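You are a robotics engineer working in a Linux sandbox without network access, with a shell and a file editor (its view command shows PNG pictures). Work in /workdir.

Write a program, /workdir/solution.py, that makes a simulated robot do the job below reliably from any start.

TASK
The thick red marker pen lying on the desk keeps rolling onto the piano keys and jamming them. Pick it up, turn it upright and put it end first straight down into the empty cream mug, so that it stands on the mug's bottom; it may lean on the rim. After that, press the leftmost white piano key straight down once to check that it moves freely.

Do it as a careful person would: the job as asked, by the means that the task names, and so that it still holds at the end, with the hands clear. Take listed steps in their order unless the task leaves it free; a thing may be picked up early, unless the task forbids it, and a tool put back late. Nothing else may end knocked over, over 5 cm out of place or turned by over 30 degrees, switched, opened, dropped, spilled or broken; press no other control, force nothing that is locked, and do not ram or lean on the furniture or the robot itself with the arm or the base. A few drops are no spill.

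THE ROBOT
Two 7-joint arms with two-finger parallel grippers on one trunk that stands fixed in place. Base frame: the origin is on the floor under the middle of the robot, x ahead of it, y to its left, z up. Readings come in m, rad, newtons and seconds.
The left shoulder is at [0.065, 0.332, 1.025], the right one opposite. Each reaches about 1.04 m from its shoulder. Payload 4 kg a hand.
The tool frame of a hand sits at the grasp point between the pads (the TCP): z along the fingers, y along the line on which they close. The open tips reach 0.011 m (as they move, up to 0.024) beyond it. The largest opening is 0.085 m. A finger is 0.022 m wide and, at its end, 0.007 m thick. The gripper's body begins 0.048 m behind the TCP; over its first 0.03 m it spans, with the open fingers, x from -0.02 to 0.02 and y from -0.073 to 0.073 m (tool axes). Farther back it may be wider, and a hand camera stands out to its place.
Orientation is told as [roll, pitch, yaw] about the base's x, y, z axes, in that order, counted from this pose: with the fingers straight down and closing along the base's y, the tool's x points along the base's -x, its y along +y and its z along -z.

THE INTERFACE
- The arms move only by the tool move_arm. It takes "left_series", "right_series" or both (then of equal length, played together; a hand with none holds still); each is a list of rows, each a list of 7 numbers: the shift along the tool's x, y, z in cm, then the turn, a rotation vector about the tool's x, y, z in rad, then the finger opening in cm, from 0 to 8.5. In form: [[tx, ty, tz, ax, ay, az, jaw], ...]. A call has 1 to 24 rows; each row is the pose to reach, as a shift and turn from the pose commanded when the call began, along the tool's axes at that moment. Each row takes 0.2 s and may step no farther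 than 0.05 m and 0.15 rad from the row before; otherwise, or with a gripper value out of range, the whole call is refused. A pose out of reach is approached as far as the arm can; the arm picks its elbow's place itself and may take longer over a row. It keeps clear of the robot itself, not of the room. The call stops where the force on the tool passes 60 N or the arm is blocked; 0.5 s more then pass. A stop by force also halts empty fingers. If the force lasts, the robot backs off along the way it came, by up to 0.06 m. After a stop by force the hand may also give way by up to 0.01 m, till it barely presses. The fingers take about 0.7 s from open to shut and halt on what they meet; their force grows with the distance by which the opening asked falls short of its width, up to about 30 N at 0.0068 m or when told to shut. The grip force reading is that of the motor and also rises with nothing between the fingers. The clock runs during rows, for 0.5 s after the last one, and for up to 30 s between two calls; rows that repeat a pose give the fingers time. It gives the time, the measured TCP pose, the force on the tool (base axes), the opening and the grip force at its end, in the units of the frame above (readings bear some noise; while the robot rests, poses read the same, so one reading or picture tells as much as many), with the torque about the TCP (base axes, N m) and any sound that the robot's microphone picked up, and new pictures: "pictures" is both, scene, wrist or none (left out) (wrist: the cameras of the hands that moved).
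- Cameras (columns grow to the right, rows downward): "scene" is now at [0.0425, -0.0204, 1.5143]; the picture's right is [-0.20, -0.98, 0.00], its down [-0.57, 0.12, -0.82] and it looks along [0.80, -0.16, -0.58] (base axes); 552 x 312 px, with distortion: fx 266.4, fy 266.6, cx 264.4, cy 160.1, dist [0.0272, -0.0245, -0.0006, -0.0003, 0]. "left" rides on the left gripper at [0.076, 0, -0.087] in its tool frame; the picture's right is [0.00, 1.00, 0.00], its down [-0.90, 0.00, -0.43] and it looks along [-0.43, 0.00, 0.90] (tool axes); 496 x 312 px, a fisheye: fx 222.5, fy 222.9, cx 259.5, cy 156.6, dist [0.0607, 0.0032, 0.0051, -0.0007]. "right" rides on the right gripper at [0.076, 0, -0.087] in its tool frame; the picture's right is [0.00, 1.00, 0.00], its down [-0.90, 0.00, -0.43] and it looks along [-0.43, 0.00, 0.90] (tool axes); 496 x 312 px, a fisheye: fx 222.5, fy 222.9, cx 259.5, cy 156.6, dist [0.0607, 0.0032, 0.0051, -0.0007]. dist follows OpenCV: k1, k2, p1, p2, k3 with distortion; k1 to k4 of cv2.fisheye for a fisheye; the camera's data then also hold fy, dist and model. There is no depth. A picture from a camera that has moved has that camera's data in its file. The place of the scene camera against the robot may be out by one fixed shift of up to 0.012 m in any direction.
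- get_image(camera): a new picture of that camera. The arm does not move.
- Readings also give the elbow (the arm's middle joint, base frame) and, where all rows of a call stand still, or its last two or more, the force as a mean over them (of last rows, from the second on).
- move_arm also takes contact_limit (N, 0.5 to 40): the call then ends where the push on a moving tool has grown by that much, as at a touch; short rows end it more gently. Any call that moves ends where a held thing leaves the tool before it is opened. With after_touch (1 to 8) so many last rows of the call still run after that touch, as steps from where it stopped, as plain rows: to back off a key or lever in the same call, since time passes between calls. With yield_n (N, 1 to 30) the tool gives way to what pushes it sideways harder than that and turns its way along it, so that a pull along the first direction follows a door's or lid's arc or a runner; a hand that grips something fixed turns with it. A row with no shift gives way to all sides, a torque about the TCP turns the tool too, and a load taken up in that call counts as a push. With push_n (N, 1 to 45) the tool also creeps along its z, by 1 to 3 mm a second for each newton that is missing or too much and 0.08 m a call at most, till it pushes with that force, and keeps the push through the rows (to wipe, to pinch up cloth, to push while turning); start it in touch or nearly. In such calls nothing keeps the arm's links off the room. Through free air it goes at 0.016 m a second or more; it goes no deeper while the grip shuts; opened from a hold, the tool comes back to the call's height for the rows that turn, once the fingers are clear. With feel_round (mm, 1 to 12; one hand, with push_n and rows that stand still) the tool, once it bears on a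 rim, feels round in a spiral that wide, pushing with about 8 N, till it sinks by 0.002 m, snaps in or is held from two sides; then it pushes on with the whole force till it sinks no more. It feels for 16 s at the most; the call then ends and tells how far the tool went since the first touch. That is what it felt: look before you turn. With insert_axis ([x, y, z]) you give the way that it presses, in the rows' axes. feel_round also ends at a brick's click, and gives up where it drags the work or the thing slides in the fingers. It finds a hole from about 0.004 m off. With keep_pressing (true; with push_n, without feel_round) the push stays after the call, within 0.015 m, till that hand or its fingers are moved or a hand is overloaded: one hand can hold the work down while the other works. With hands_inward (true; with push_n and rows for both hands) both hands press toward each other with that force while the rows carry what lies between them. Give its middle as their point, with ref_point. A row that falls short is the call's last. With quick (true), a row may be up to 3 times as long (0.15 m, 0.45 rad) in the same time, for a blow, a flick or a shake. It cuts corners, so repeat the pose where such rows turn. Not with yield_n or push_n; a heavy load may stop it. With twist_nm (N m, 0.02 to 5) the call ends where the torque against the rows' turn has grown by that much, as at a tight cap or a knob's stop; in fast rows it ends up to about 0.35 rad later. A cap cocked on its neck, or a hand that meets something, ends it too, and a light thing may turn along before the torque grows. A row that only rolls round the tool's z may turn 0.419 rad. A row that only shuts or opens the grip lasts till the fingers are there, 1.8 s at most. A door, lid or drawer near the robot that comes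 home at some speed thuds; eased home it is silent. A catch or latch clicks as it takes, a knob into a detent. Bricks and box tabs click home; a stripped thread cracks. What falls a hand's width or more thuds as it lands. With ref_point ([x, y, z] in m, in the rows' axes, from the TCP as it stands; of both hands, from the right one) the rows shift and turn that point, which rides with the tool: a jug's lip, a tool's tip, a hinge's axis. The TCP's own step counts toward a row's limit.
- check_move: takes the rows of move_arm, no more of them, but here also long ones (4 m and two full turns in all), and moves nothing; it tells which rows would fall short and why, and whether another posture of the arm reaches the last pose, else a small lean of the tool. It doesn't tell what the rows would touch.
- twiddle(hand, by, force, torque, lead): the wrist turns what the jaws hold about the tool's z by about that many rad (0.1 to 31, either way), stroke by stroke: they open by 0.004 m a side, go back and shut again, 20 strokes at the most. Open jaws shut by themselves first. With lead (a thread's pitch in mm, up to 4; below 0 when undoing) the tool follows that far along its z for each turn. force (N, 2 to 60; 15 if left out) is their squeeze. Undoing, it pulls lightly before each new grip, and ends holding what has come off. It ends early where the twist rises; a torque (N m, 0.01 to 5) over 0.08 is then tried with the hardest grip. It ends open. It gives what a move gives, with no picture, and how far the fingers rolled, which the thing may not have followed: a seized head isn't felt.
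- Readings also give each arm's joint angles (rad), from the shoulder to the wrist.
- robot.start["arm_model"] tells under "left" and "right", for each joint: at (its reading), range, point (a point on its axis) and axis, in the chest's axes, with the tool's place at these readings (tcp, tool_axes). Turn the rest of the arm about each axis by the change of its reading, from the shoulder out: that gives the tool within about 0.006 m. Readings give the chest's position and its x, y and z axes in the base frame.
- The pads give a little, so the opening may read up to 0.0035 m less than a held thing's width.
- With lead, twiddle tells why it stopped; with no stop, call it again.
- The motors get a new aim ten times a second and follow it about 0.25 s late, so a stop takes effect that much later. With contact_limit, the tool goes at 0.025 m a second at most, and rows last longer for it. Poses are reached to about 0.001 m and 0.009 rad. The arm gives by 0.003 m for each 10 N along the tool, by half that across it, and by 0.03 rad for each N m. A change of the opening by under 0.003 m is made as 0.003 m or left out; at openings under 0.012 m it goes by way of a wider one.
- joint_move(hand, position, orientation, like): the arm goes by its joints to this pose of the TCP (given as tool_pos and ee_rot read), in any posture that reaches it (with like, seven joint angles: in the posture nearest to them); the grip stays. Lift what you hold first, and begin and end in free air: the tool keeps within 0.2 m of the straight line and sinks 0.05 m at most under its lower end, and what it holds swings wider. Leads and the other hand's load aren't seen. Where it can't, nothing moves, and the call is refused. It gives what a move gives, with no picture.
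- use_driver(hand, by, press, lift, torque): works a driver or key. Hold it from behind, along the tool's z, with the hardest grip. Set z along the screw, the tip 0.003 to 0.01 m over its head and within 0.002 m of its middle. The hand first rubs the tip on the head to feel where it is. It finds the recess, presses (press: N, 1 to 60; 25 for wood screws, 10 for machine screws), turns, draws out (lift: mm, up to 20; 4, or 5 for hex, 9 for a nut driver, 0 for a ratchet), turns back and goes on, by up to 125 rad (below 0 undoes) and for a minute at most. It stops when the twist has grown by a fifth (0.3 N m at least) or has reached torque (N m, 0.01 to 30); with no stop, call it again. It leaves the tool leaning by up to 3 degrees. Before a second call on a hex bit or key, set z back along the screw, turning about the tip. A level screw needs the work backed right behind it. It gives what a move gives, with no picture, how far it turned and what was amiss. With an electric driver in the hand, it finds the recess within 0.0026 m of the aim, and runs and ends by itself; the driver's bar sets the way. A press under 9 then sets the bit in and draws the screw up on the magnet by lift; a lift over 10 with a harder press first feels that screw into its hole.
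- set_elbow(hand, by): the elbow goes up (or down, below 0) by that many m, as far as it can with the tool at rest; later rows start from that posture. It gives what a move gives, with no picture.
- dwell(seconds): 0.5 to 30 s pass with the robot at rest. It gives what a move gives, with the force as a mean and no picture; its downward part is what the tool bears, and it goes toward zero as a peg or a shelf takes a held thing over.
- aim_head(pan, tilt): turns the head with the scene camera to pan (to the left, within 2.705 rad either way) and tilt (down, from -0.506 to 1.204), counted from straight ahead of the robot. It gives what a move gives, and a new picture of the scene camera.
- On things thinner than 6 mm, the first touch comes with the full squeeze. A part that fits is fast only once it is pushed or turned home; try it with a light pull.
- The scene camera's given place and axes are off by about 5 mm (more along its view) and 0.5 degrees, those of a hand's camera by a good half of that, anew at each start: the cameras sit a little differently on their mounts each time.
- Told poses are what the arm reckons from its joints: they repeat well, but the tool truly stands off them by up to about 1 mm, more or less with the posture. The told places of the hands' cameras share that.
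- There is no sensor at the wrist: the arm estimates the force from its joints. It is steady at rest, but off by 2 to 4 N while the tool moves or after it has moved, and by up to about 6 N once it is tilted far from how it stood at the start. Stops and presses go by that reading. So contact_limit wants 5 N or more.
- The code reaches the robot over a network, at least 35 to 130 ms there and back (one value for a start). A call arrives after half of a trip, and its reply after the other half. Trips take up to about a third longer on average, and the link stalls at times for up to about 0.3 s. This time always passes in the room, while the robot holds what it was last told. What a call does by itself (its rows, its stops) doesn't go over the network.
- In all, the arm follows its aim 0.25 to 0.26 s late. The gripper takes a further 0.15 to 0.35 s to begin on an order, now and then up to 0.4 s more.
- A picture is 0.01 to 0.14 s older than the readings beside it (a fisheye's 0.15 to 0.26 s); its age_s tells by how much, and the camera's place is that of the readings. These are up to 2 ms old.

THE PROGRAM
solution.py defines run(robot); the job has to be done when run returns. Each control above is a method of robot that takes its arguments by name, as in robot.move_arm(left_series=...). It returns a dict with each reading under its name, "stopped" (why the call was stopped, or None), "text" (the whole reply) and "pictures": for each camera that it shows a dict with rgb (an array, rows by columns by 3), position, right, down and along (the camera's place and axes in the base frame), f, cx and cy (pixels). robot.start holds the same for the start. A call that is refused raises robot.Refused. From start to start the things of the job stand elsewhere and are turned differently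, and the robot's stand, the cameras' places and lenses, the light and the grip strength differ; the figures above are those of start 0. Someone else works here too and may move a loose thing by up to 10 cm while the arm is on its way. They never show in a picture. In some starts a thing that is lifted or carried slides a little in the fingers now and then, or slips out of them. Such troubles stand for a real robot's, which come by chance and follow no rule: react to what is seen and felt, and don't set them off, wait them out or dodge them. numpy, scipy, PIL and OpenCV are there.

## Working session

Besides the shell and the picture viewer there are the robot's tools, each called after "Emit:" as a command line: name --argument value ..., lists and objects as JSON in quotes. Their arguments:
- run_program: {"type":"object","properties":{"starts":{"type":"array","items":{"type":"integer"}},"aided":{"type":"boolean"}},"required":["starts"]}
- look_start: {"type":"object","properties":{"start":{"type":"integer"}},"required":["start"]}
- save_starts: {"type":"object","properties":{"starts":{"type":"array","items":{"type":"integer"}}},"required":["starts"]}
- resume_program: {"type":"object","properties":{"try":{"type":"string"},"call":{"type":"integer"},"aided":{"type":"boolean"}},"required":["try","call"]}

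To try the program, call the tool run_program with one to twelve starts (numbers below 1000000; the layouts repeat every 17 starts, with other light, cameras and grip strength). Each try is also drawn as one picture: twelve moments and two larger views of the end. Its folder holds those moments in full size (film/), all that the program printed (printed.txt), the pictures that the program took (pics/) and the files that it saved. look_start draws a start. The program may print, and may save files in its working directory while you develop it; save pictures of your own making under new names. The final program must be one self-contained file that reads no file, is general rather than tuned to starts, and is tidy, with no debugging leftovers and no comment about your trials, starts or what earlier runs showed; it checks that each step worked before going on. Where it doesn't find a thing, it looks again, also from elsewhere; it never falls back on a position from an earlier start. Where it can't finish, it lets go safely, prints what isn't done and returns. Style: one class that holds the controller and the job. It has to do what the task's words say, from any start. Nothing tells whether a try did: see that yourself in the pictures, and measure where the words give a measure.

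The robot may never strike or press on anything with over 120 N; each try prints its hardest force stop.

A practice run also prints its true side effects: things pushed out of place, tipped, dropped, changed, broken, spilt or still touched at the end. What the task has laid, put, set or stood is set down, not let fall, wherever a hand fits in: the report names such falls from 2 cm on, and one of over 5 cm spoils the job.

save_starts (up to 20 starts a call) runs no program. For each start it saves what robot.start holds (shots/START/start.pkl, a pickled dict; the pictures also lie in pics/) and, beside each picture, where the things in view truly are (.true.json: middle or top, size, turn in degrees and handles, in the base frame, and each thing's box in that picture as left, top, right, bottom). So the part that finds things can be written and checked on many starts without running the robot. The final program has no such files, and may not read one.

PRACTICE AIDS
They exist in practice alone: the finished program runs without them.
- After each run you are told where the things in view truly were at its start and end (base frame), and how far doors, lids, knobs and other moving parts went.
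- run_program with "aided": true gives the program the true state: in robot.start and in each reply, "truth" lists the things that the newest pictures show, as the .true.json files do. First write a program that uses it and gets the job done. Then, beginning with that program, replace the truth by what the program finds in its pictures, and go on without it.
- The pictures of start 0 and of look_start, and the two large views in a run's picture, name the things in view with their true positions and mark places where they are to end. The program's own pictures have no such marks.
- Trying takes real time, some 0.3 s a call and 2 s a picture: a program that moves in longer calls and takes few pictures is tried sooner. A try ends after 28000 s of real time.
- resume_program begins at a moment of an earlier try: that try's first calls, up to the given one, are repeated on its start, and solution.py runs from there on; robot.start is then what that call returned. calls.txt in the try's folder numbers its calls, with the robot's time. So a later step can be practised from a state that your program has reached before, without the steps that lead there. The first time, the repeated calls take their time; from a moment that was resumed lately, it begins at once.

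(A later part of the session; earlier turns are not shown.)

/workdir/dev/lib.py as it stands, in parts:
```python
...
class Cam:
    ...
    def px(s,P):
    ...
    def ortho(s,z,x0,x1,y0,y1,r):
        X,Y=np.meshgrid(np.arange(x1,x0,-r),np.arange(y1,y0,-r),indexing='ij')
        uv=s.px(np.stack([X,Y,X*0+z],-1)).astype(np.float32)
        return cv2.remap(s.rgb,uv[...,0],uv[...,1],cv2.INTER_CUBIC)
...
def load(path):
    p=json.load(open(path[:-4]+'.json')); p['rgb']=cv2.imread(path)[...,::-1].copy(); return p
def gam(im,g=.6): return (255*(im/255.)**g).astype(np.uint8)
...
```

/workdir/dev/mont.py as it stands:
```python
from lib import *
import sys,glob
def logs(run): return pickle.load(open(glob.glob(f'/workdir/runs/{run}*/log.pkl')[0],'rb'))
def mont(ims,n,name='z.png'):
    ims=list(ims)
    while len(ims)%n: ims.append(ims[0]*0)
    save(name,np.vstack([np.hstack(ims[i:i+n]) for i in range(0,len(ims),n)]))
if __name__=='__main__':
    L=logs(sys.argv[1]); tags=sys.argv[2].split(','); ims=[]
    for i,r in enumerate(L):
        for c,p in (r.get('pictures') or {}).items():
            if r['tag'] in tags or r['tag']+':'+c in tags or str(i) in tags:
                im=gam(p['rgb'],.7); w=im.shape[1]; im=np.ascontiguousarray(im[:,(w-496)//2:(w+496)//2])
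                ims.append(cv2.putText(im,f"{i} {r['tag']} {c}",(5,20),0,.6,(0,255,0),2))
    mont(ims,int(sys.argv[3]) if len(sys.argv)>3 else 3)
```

```bash
cd /workdir/runs; for s in 1 5 15; do echo == $s; grep -E '^[0-9]+ (close|lift|lift2|carry|hover|in) |^plan|pen' 005_start$s/out.txt | uniq | sed -e 's/q=.*stop=/ /' -e 's/mug .*//' -e 's/ F=[^w]*/ /' | cut -c1-130 | awk '$1!="pen" || prev ~ /lift|carry|hover/ {print} {prev=$0}'; done; cd ../dev; python mont.py 005_start1/ closed,lift,lift2:left 4 2>/dev/null || (sed -i "s#runs/{run}\*/log#runs/{run}/log#" mont.py; python mont.py 005_start1 closed,lift,lift2:left 4)
```

```text
== 1
plan cost 0.27 a 20 b 0 u [ 0.79 -0.62 -0.  ] clear 0.151 reach 0.559 q [ 0.32  0.53  0.01  1.5  -0.17  0.79 -2.69] qh [ 0.29  0.3
15 close t=33.0 p=[0.6129, 0.1123, 0.9577] w=0.0199 g=39.7  None []
17 lift t=34.6 p=[0.6134, 0.1123, 0.9988] w=0.0199 g=39.8  None []
     pen [0.648, 0.085, 0.98] 142.0 0 [0.971, 0.989] 
19 lift2 t=36.2 p=[0.6123, 0.1119, 1.0883] w=0.0199 g=39.7  None []
     pen [0.647, 0.084, 1.069] 142.0 0 [1.06, 1.078] 
23 carry t=41.3 p=[0.6463, 0.1282, 1.1122] w=0.0 g=29.0  stopped in row 12 (left hand): the held thing left the tool; the commande
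     pen [0.692, 0.092, 0.939] 111.0 18 [0.927, 0.95] 
plan cost 0.75 a 15 b 0 u [ 0.36 -0.93 -0.  ] clear 0.066 reach 0.659 q [ 0.21  0.77  0.    1.02 -0.24  1.22 -2.07] qh [ 0.17  0.7
41 close t=74.2 p=[0.6766, 0.1311, 0.9575] w=0.0199 g=39.8  None []
43 lift t=75.8 p=[0.6767, 0.132, 0.9987] w=0.0199 g=40.2  None []
     pen [0.692, 0.093, 0.98] 111.0 17 [0.968, 0.991] 
45 lift2 t=77.2 p=[0.6768, 0.1323, 1.0766] w=0.0 g=28.8  stopped in row 5 (left hand): the held thing left the tool; the commanded
     pen [0.669, 0.106, 0.94] 112.0 90 [0.929, 0.951] 
plan cost 0.73 a 10 b 0 u [ 0.37 -0.93 -0.  ] clear 0.089 reach 0.651 q [ 0.23  0.74  0.    1.06 -0.15  1.24 -2.14] qh [ 0.21  0.6
62 close t=112.0 p=[0.6536, 0.1436, 0.9583] w=0.0175 g=39.6  None []
64 lift t=113.4 p=[0.6531, 0.1439, 0.9913] w=0.0 g=31.2  stopped in row 5 (left hand): the held thing left the tool; the commanded
     pen [0.659, 0.103, 0.939] 112.0 143 [0.925, 0.953] 
66 lift2 t=115.0 p=[0.6536, 0.1441, 1.0881] w=0.0 g=31.5  None []
     pen [0.659, 0.103, 0.939] 112.0 144 [0.925, 0.953] 
plan cost 0.73 a 10 b 0 u [ 0.37 -0.93 -0.  ] clear 0.097 reach 0.643 q [ 0.24  0.72  0.01  1.11 -0.15  1.22 -2.15] qh [ 0.22  0.6
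83 close t=149.1 p=[0.643, 0.1405, 0.9572] w=0.0192 g=39.7  None []
85 lift t=150.7 p=[0.6433, 0.1409, 0.9975] w=0.0192 g=39.3  None []
     pen [0.657, 0.103, 0.98] 111.0 140 [0.967, 0.994] 
87 lift2 t=152.3 p=[0.644, 0.1401, 1.0869] w=0.0192 g=39.6  None []
     pen [0.658, 0.102, 1.07] 112.0 139 [1.056, 1.083] 
91 carry t=158.6 p=[0.6894, 0.153, 1.1314] w=0.0192 g=39.7  None []
92 carry t=162.8 p=[0.7252, 0.1643, 1.1631] w=0.0187 g=39.9  None []
     pen [0.742, 0.161, 1.122] -85.0 90 [1.055, 1.19] 
96 hover t=164.5 p=[0.8216, 0.1404, 1.1533] w=0.0187 g=39.7  None []
     pen [0.838, 0.136, 1.113] -121.0 89 [1.045, 1.18] 
100 in t=168.9 p=[0.8212, 0.1388, 1.0644] w=0.018 g=39.9  None []
105 open t=175.8 p=[0.821, 0.1387, 1.0453] w=0.0497 g=0.1  None []
== 5
plan cost 0.18 a 20 b 0 u [ 0.33  0.95 -0.  ] clear 0.082 reach 0.669 q [0.52 0.81 0.   0.96 0.34 1.44 1.33] qh [0.57 0.82 0.01 0.
15 close t=26.7 p=[0.6276, 0.1258, 0.9579] w=0.0199 g=42.9  None []
17 lift t=28.5 p=[0.627, 0.1259, 0.9988] w=0.0199 g=43.3  None []
     pen [0.641, 0.168, 0.98] -109.0 0 [0.971, 0.989] 
19 lift2 t=30.2 p=[0.6282, 0.1265, 1.0835] w=0.0 g=31.7  stopped in row 5 (left hand): the held thing left the tool; the commanded
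     pen [0.635, 0.142, 0.939] -108.0 0 [0.93, 0.948] 
plan cost 0.36 a 20 b 0 u [ 0.31  0.95 -0.  ] clear 0.103 reach 0.678 q [0.56 0.84 0.   0.91 0.34 1.49 1.28] qh [0.61 0.86 0.01 0.
36 close t=53.4 p=[0.621, 0.0996, 0.9577] w=0.0199 g=43.1  None []
38 lift t=55.1 p=[0.6214, 0.1, 0.9982] w=0.0199 g=43.0  None []
     pen [0.635, 0.142, 0.98] -108.0 1 [0.971, 0.989] 
40 lift2 t=56.9 p=[0.6205, 0.1002, 1.0883] w=0.0199 g=42.9  None []
     pen [0.634, 0.143, 1.068] -108.0 3 [1.056, 1.08] 
44 carry t=64.8 p=[0.6398, 0.1602, 1.1304] w=0.0199 g=42.4  None []
45 carry t=69.7 p=[0.6592, 0.2114, 1.1669] w=0.0199 g=43.1  None []
     pen [0.679, 0.207, 1.122] 171.0 92 [1.055, 1.19] 
49 hover t=71.6 p=[0.7559, 0.1916, 1.1572] w=0.0199 g=43.0  None []
     pen [0.775, 0.187, 1.112] 171.0 92 [1.044, 1.18] 
53 in t=76.1 p=[0.7553, 0.1912, 1.0683] w=0.0199 g=43.4  None []
58 open t=83.1 p=[0.7566, 0.192, 1.0492] w=0.0503 g=0.0  None []
== 15
plan cost 1.55 a 38 b 0 u [ 0.97 -0.24  0.  ] clear 0.025 reach 0.597 q [ 0.11  0.72  0.03  1.32 -0.27  0.46 -2.79] qh [ 0.08  0.5
15 close t=34.0 p=[0.8004, 0.2333, 0.9569] w=0.0168 g=36.0  None []
17 lift t=35.7 p=[0.8012, 0.2334, 0.9978] w=0.0168 g=36.0  None []
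     pen [0.852, 0.219, 0.98] -13.0 2 [0.97, 0.99] 
19 lift2 t=37.6 p=[0.7999, 0.2349, 1.088] w=0.0 g=26.3  stopped in row 5 (left hand): the held thing left the tool; the commanded 
     pen [0.736, 0.245, 0.938] 164.0 162 [0.926, 0.951] 
plan cost 0.15 a 20 b 0 u [ 0.96 -0.28 -0.  ] clear 0.110 reach 0.593 q [ 0.19  0.62  0.2   1.35 -0.26  0.85 -2.77] qh [ 0.07  0.4
36 close t=76.7 p=[0.6934, 0.2576, 0.9574] w=0.0192 g=36.3  None []
38 lift t=78.2 p=[0.6935, 0.2569, 0.9972] w=0.0187 g=35.7  None []
     pen [0.736, 0.242, 0.977] 163.0 156 [0.964, 0.99] 
40 lift2 t=79.9 p=[0.693, 0.2576, 1.0864] w=0.0187 g=35.5  None []
     pen [0.735, 0.242, 1.068] 162.0 156 [1.055, 1.081] 
44 carry t=87.9 p=[0.6969, 0.198, 1.1348] w=0.0187 g=35.6  None []
45 carry t=91.7 p=[0.7003, 0.1593, 1.1667] w=0.0187 g=35.7  None []
     pen [0.719, 0.156, 1.121] -124.0 90 [1.054, 1.189] 
49 hover t=93.8 p=[0.7974, 0.1335, 1.1571] w=0.0187 g=36.1  None []
     pen [0.816, 0.129, 1.112] -143.0 90 [1.044, 1.179] 
53 in t=98.3 p=[0.7961, 0.1321, 1.069] w=0.0187 g=35.5  None []
58 open t=105.2 p=[0.7964, 0.1332, 1.0492] w=0.0505 g=0.0  None []
```

View /workdir/pics/z.png

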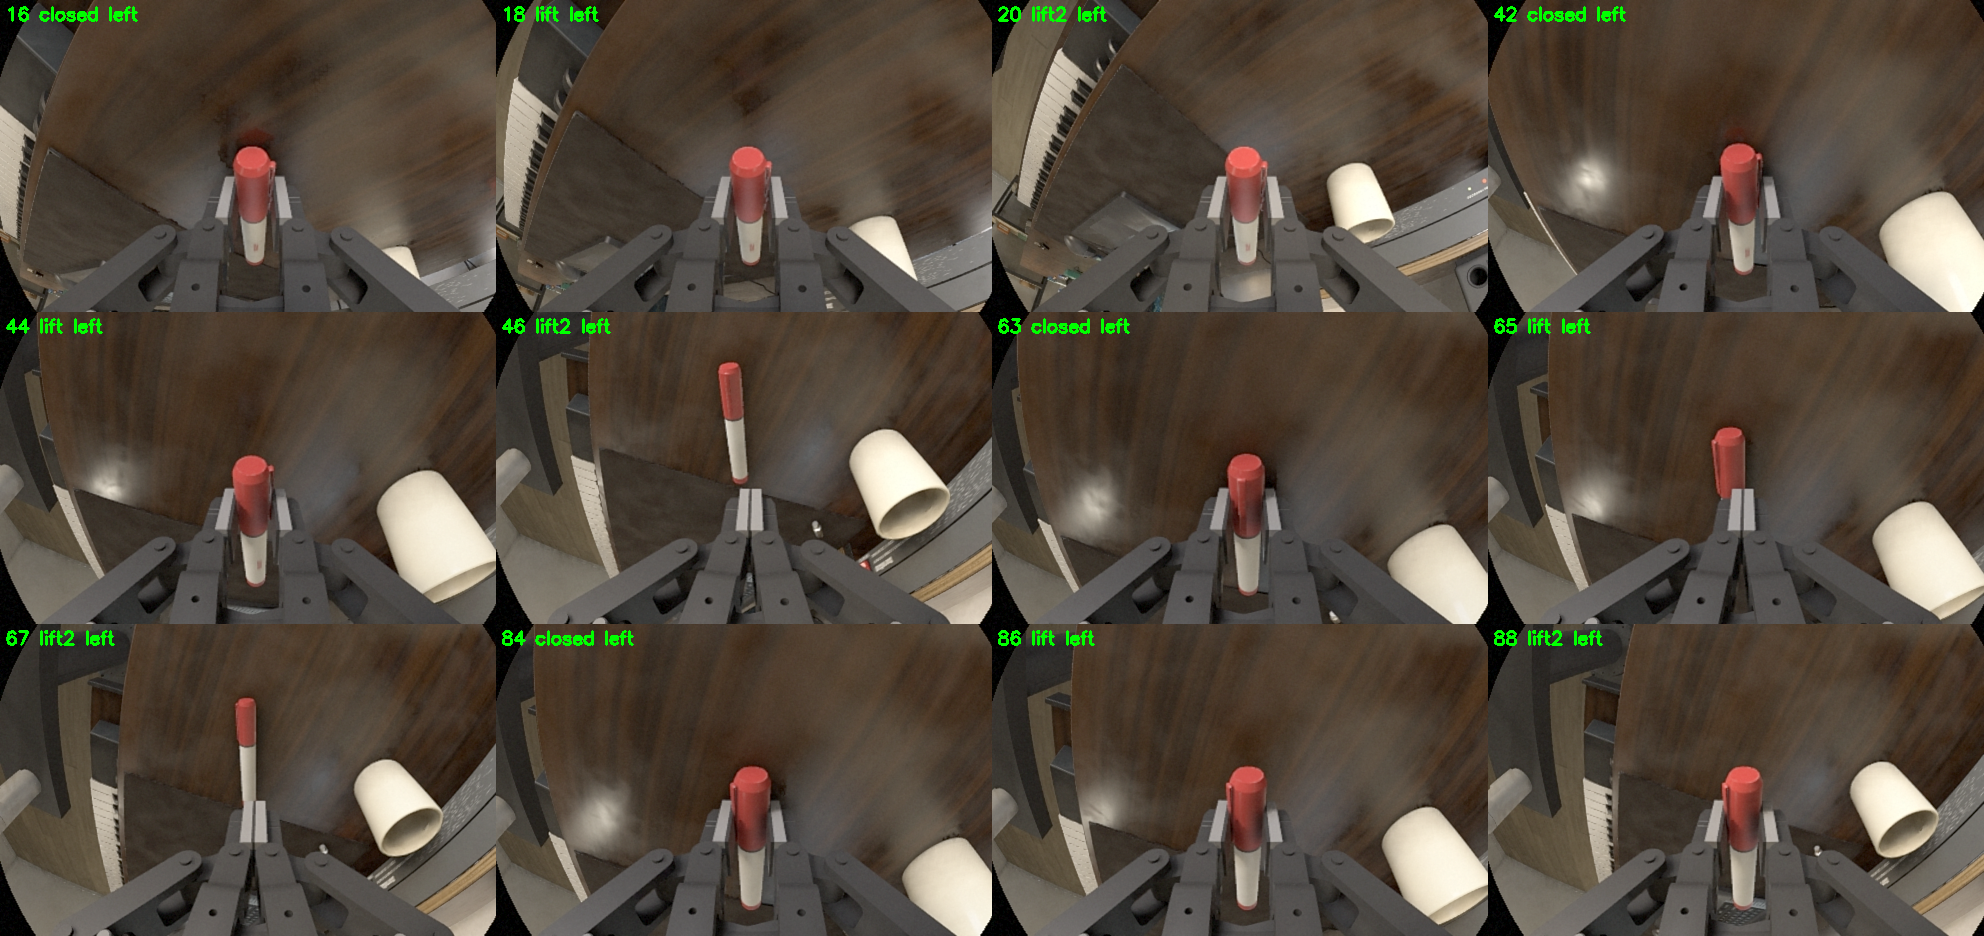

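```bash
cd /workdir/dev; cat > data.py <<'E'
from lib import *
import glob
def frames(pat='00[45]*'):
    """every logged picture with the truth that came with it"""
    for f in sorted(glob.glob(f'/workdir/runs/{pat}/log.pkl')):
        T={}
        for i,r in enumerate(pickle.load(open(f,'rb'))):
            for t in r.get('truth') or []: T[t['name']]=t
            for c,p in (r.get('pictures') or {}).items():
                yield dict(run=f.split('/')[-2],i=i,tag=r['tag'],cam=c,pic=p,T=dict(T),state=r.get('state',r))
def mug_truth(t):
    y=np.radians(t['yaw']); hd=np.array([np.cos(y),np.sin(y),0])
    return np.array([*t['centre'][:2],t['foot_top_z'][0]])-hd*.019,hd
def pen_truth(t):
    y=np.radians(t['yaw']); return np.array([*t['centre'][:2],.939]),np.array([np.cos(y),np.sin(y),0])
E
python - <<'E'
from data import *
from mont import mont
ims=[];mg=[]
for f in frames():
    c=Cam(f['pic'])
    if f['i']<9 and (f['tag']=='survey' or (f['tag'],f['cam'])==('pre','left')):
        p,u=pen_truth(f['T']['marker pen']); v=np.cross([0,0,1],u)
        A,B=np.meshgrid(np.arange(-.1,.1,.0005),np.arange(-.025,.025,.0005))
        uv=c.px(p+A[...,None]*u+B[...,None]*v).astype(np.float32)
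        im=cv2.remap(c.rgb,uv[...,0],uv[...,1],cv2.INTER_LINEAR)
        col=lambda a,b,r=slice(46,54): im[r,int((a+.1)*2000):int((b+.1)*2000)].reshape(-1,3).mean(0).round().astype(int)
        m,hd=mug_truth(f['T']['mug']); mu=c.px(m+[0,0,.04]).round().astype(int)
        print(f['run'][9:],f['cam'][0],f['tag'][0],'cap',col(.03,.055),'bar',col(-.05,0),'desk',col(-.06,.06,slice(0,10)),'mug',c.rgb[min(mu[1],311),np.clip(mu[0],0,495)])
        im=gam(im,.7); im[:6,::20]=255; im[:12,200]=255; ims.append(im)
mont(ims,4)
E
```

```text
0 s s cap [84 44 39] bar [108  93  86] desk [25 16 11] mug [205 185 166]
0 l s cap [85 36 32] bar [125 123 117] desk [32 28 25] mug [196 201 189]
0 r s cap [62 24 18] bar [80 70 59] desk [36 25 17] mug [179 160 133]
0 l p cap [95 41 41] bar [123 124 122] desk [48 48 48] mug [212 215 202]
1 s s cap [110  36  27] bar [143 131 105] desk [48 35 22] mug [247 226 183]
1 l s cap [105  35  28] bar [137 123 105] desk [30 22 17] mug [234 223 193]
1 r s cap [91 29 23] bar [119 110  95] desk [47 29 17] mug [153 137 109]
1 l p cap [119  46  39] bar [151 141 121] desk [53 47 43] mug [81 76 72]
13 s s cap [173  89  86] bar [249 245 246] desk [76 59 43] mug [255 255 236]
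13 l s cap [165  54  48] bar [59 56 52] desk [64 54 43] mug [254 243 220]
13 r s cap [152  75  71] bar [201 184 169] desk [65 50 36] mug [146 127  97]
13 l p cap [142  45  38] bar [200 177 158] desk [71 56 44] mug [252 230 191]
15 s s cap [38 10  6] bar [60 54 45] desk [53 48 40] mug [181 170 142]
15 l s cap [70 33 26] bar [117  99  84] desk [26 19 13] mug [201 186 158]
15 r s cap [138 122  91] bar [149 142 124] desk [129 118  95] mug [130 112  82]
15 l p cap [90 44 37] bar [142 120 101] desk [30 22 16] mug [234 219 189]
2 s s cap [103  37  26] bar [121 116 105] desk [138 112  74] mug [236 223 179]
2 l s cap [166  52  43] bar [219 220 210] desk [69 52 31] mug [222 220 190]
2 r s cap [172 105  99] bar [244 243 240] desk [130 111  84] mug [118 111  83]
2 l p cap [177  83  72] bar [222 216 203] desk [54 49 40] mug [252 250 211]
3 s s cap [81 35 29] bar [101  91  81] desk [30 23 16] mug [166 146 115]
3 l s cap [92 37 31] bar [127 121 112] desk [29 22 17] mug [196 185 156]
3 r s cap [102  35  29] bar [123 111  97] desk [25 15  8] mug [133 112  83]
3 l p cap [99 40 39] bar [124 116 106] desk [40 36 35] mug [21 20 17]
4 s s cap [127  50  45] bar [182 181 176] desk [34 26 21] mug [212 211 188]
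4 l s cap [110  43  39] bar [155 152 147] desk [30 21 16] mug [230 222 201]
4 r s cap [186  76  68] bar [252 249 238] desk [50 35 25] mug [186 158 120]
4 l p cap [142  50  43] bar [195 187 177] desk [35 23 14] mug [251 252 238]
5 s s cap [209 110 100] bar [253 243 227] desk [49 34 24] mug [243 221 180]
5 l s cap [187  71  64] bar [251 249 242] desk [61 50 42] mug [255 255 243]
5 r s cap [153  67  59] bar [211 197 181] desk [49 34 22] mug [162 144 112]
5 l p cap [180  63  55] bar [243 230 220] desk [66 48 34] mug [27 23 19]
6 s s cap [68 28 24] bar [90 85 75] desk [33 28 21] mug [163 152 127]
6 l s cap [119  67  63] bar [190 191 182] desk [31 23 17] mug [200 197 171]
6 r s cap [87 44 36] bar [86 82 73] desk [25 18 11] mug [137 119  90]
6 l p cap [89 29 24] bar [114 106  90] desk [31 25 17] mug [193 176 146]
```

View /workdir/pics/z.png

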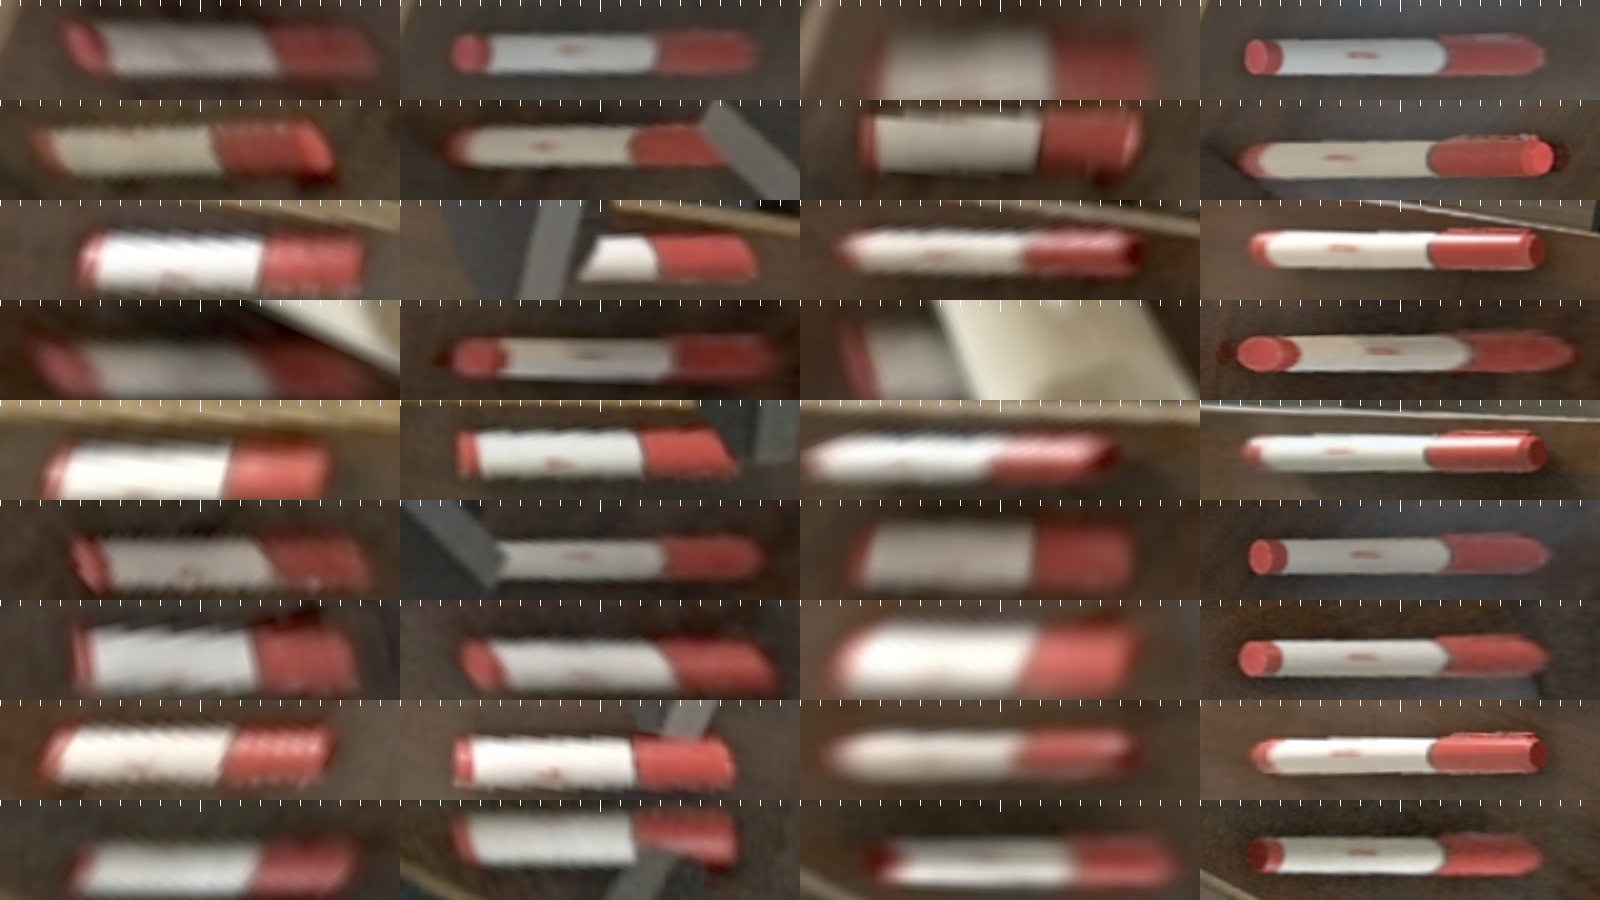

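```bash
cd /workdir/dev; python - <<'E'
from data import *
from mont import mont
ims=[];mg=[]
for f in frames():
    c=Cam(f['pic'])
    if f['run'][9:] in('0','2','5') and f['cam']=='right' and f['tag'] in('key','keylow','pressed'):
        k=np.array(f['T']['bottom c piano key']['handles'][0])
        im=c.ortho(.88,k[0]-.06,k[0]+.06,k[1]-.16,k[1]+.04,.0005)[:240,:400]
        im=gam(im,.7); im[:6,::20]=(0,255,0); im[::20,:6]=(0,255,0); cv2.circle(im,(80,120),2,(255,0,0),-1); ims.append(im)
    if f['run'][9:] in('0','2','5','15') and f['i']<9 and f['tag']=='survey' or (f['run'][9:] in('0','2','5','15') and f['tag']=='out' and f['cam']=='left'):
        m,hd=mug_truth(f['T']['mug']); d=m+[0,0,.05]-c.o; d/=np.linalg.norm(d); e1=np.cross(d,[0,0,1]); e1/=np.linalg.norm(e1); e2=np.cross(d,e1)
        A,B=np.meshgrid(np.arange(-.1,.1,.0005),np.arange(-.075,.075,.0005)[:300])
        uv=c.px(m+[0,0,.05]+A[...,None]*e1+B[...,None]*e2).astype(np.float32)
        im=gam(cv2.remap(c.rgb,uv[...,0],uv[...,1],cv2.INTER_LINEAR),.7)
        for z in (0,.095):
            for a in np.arange(0,6.28,.15):
                P=m+[.039*np.cos(a),.039*np.sin(a),z]-c.o; P=P*np.linalg.norm(m+[0,0,.05]-c.o)/(P@d)
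                cv2.circle(im,(int(200+P@e1*2000),int(150+P@e2*2000)),1,(255,0,0),-1)
        mg.append(im)
mont(ims+[],4); mont(mg[:12],4,'z2.png')
E
```

```text
(no output)
```

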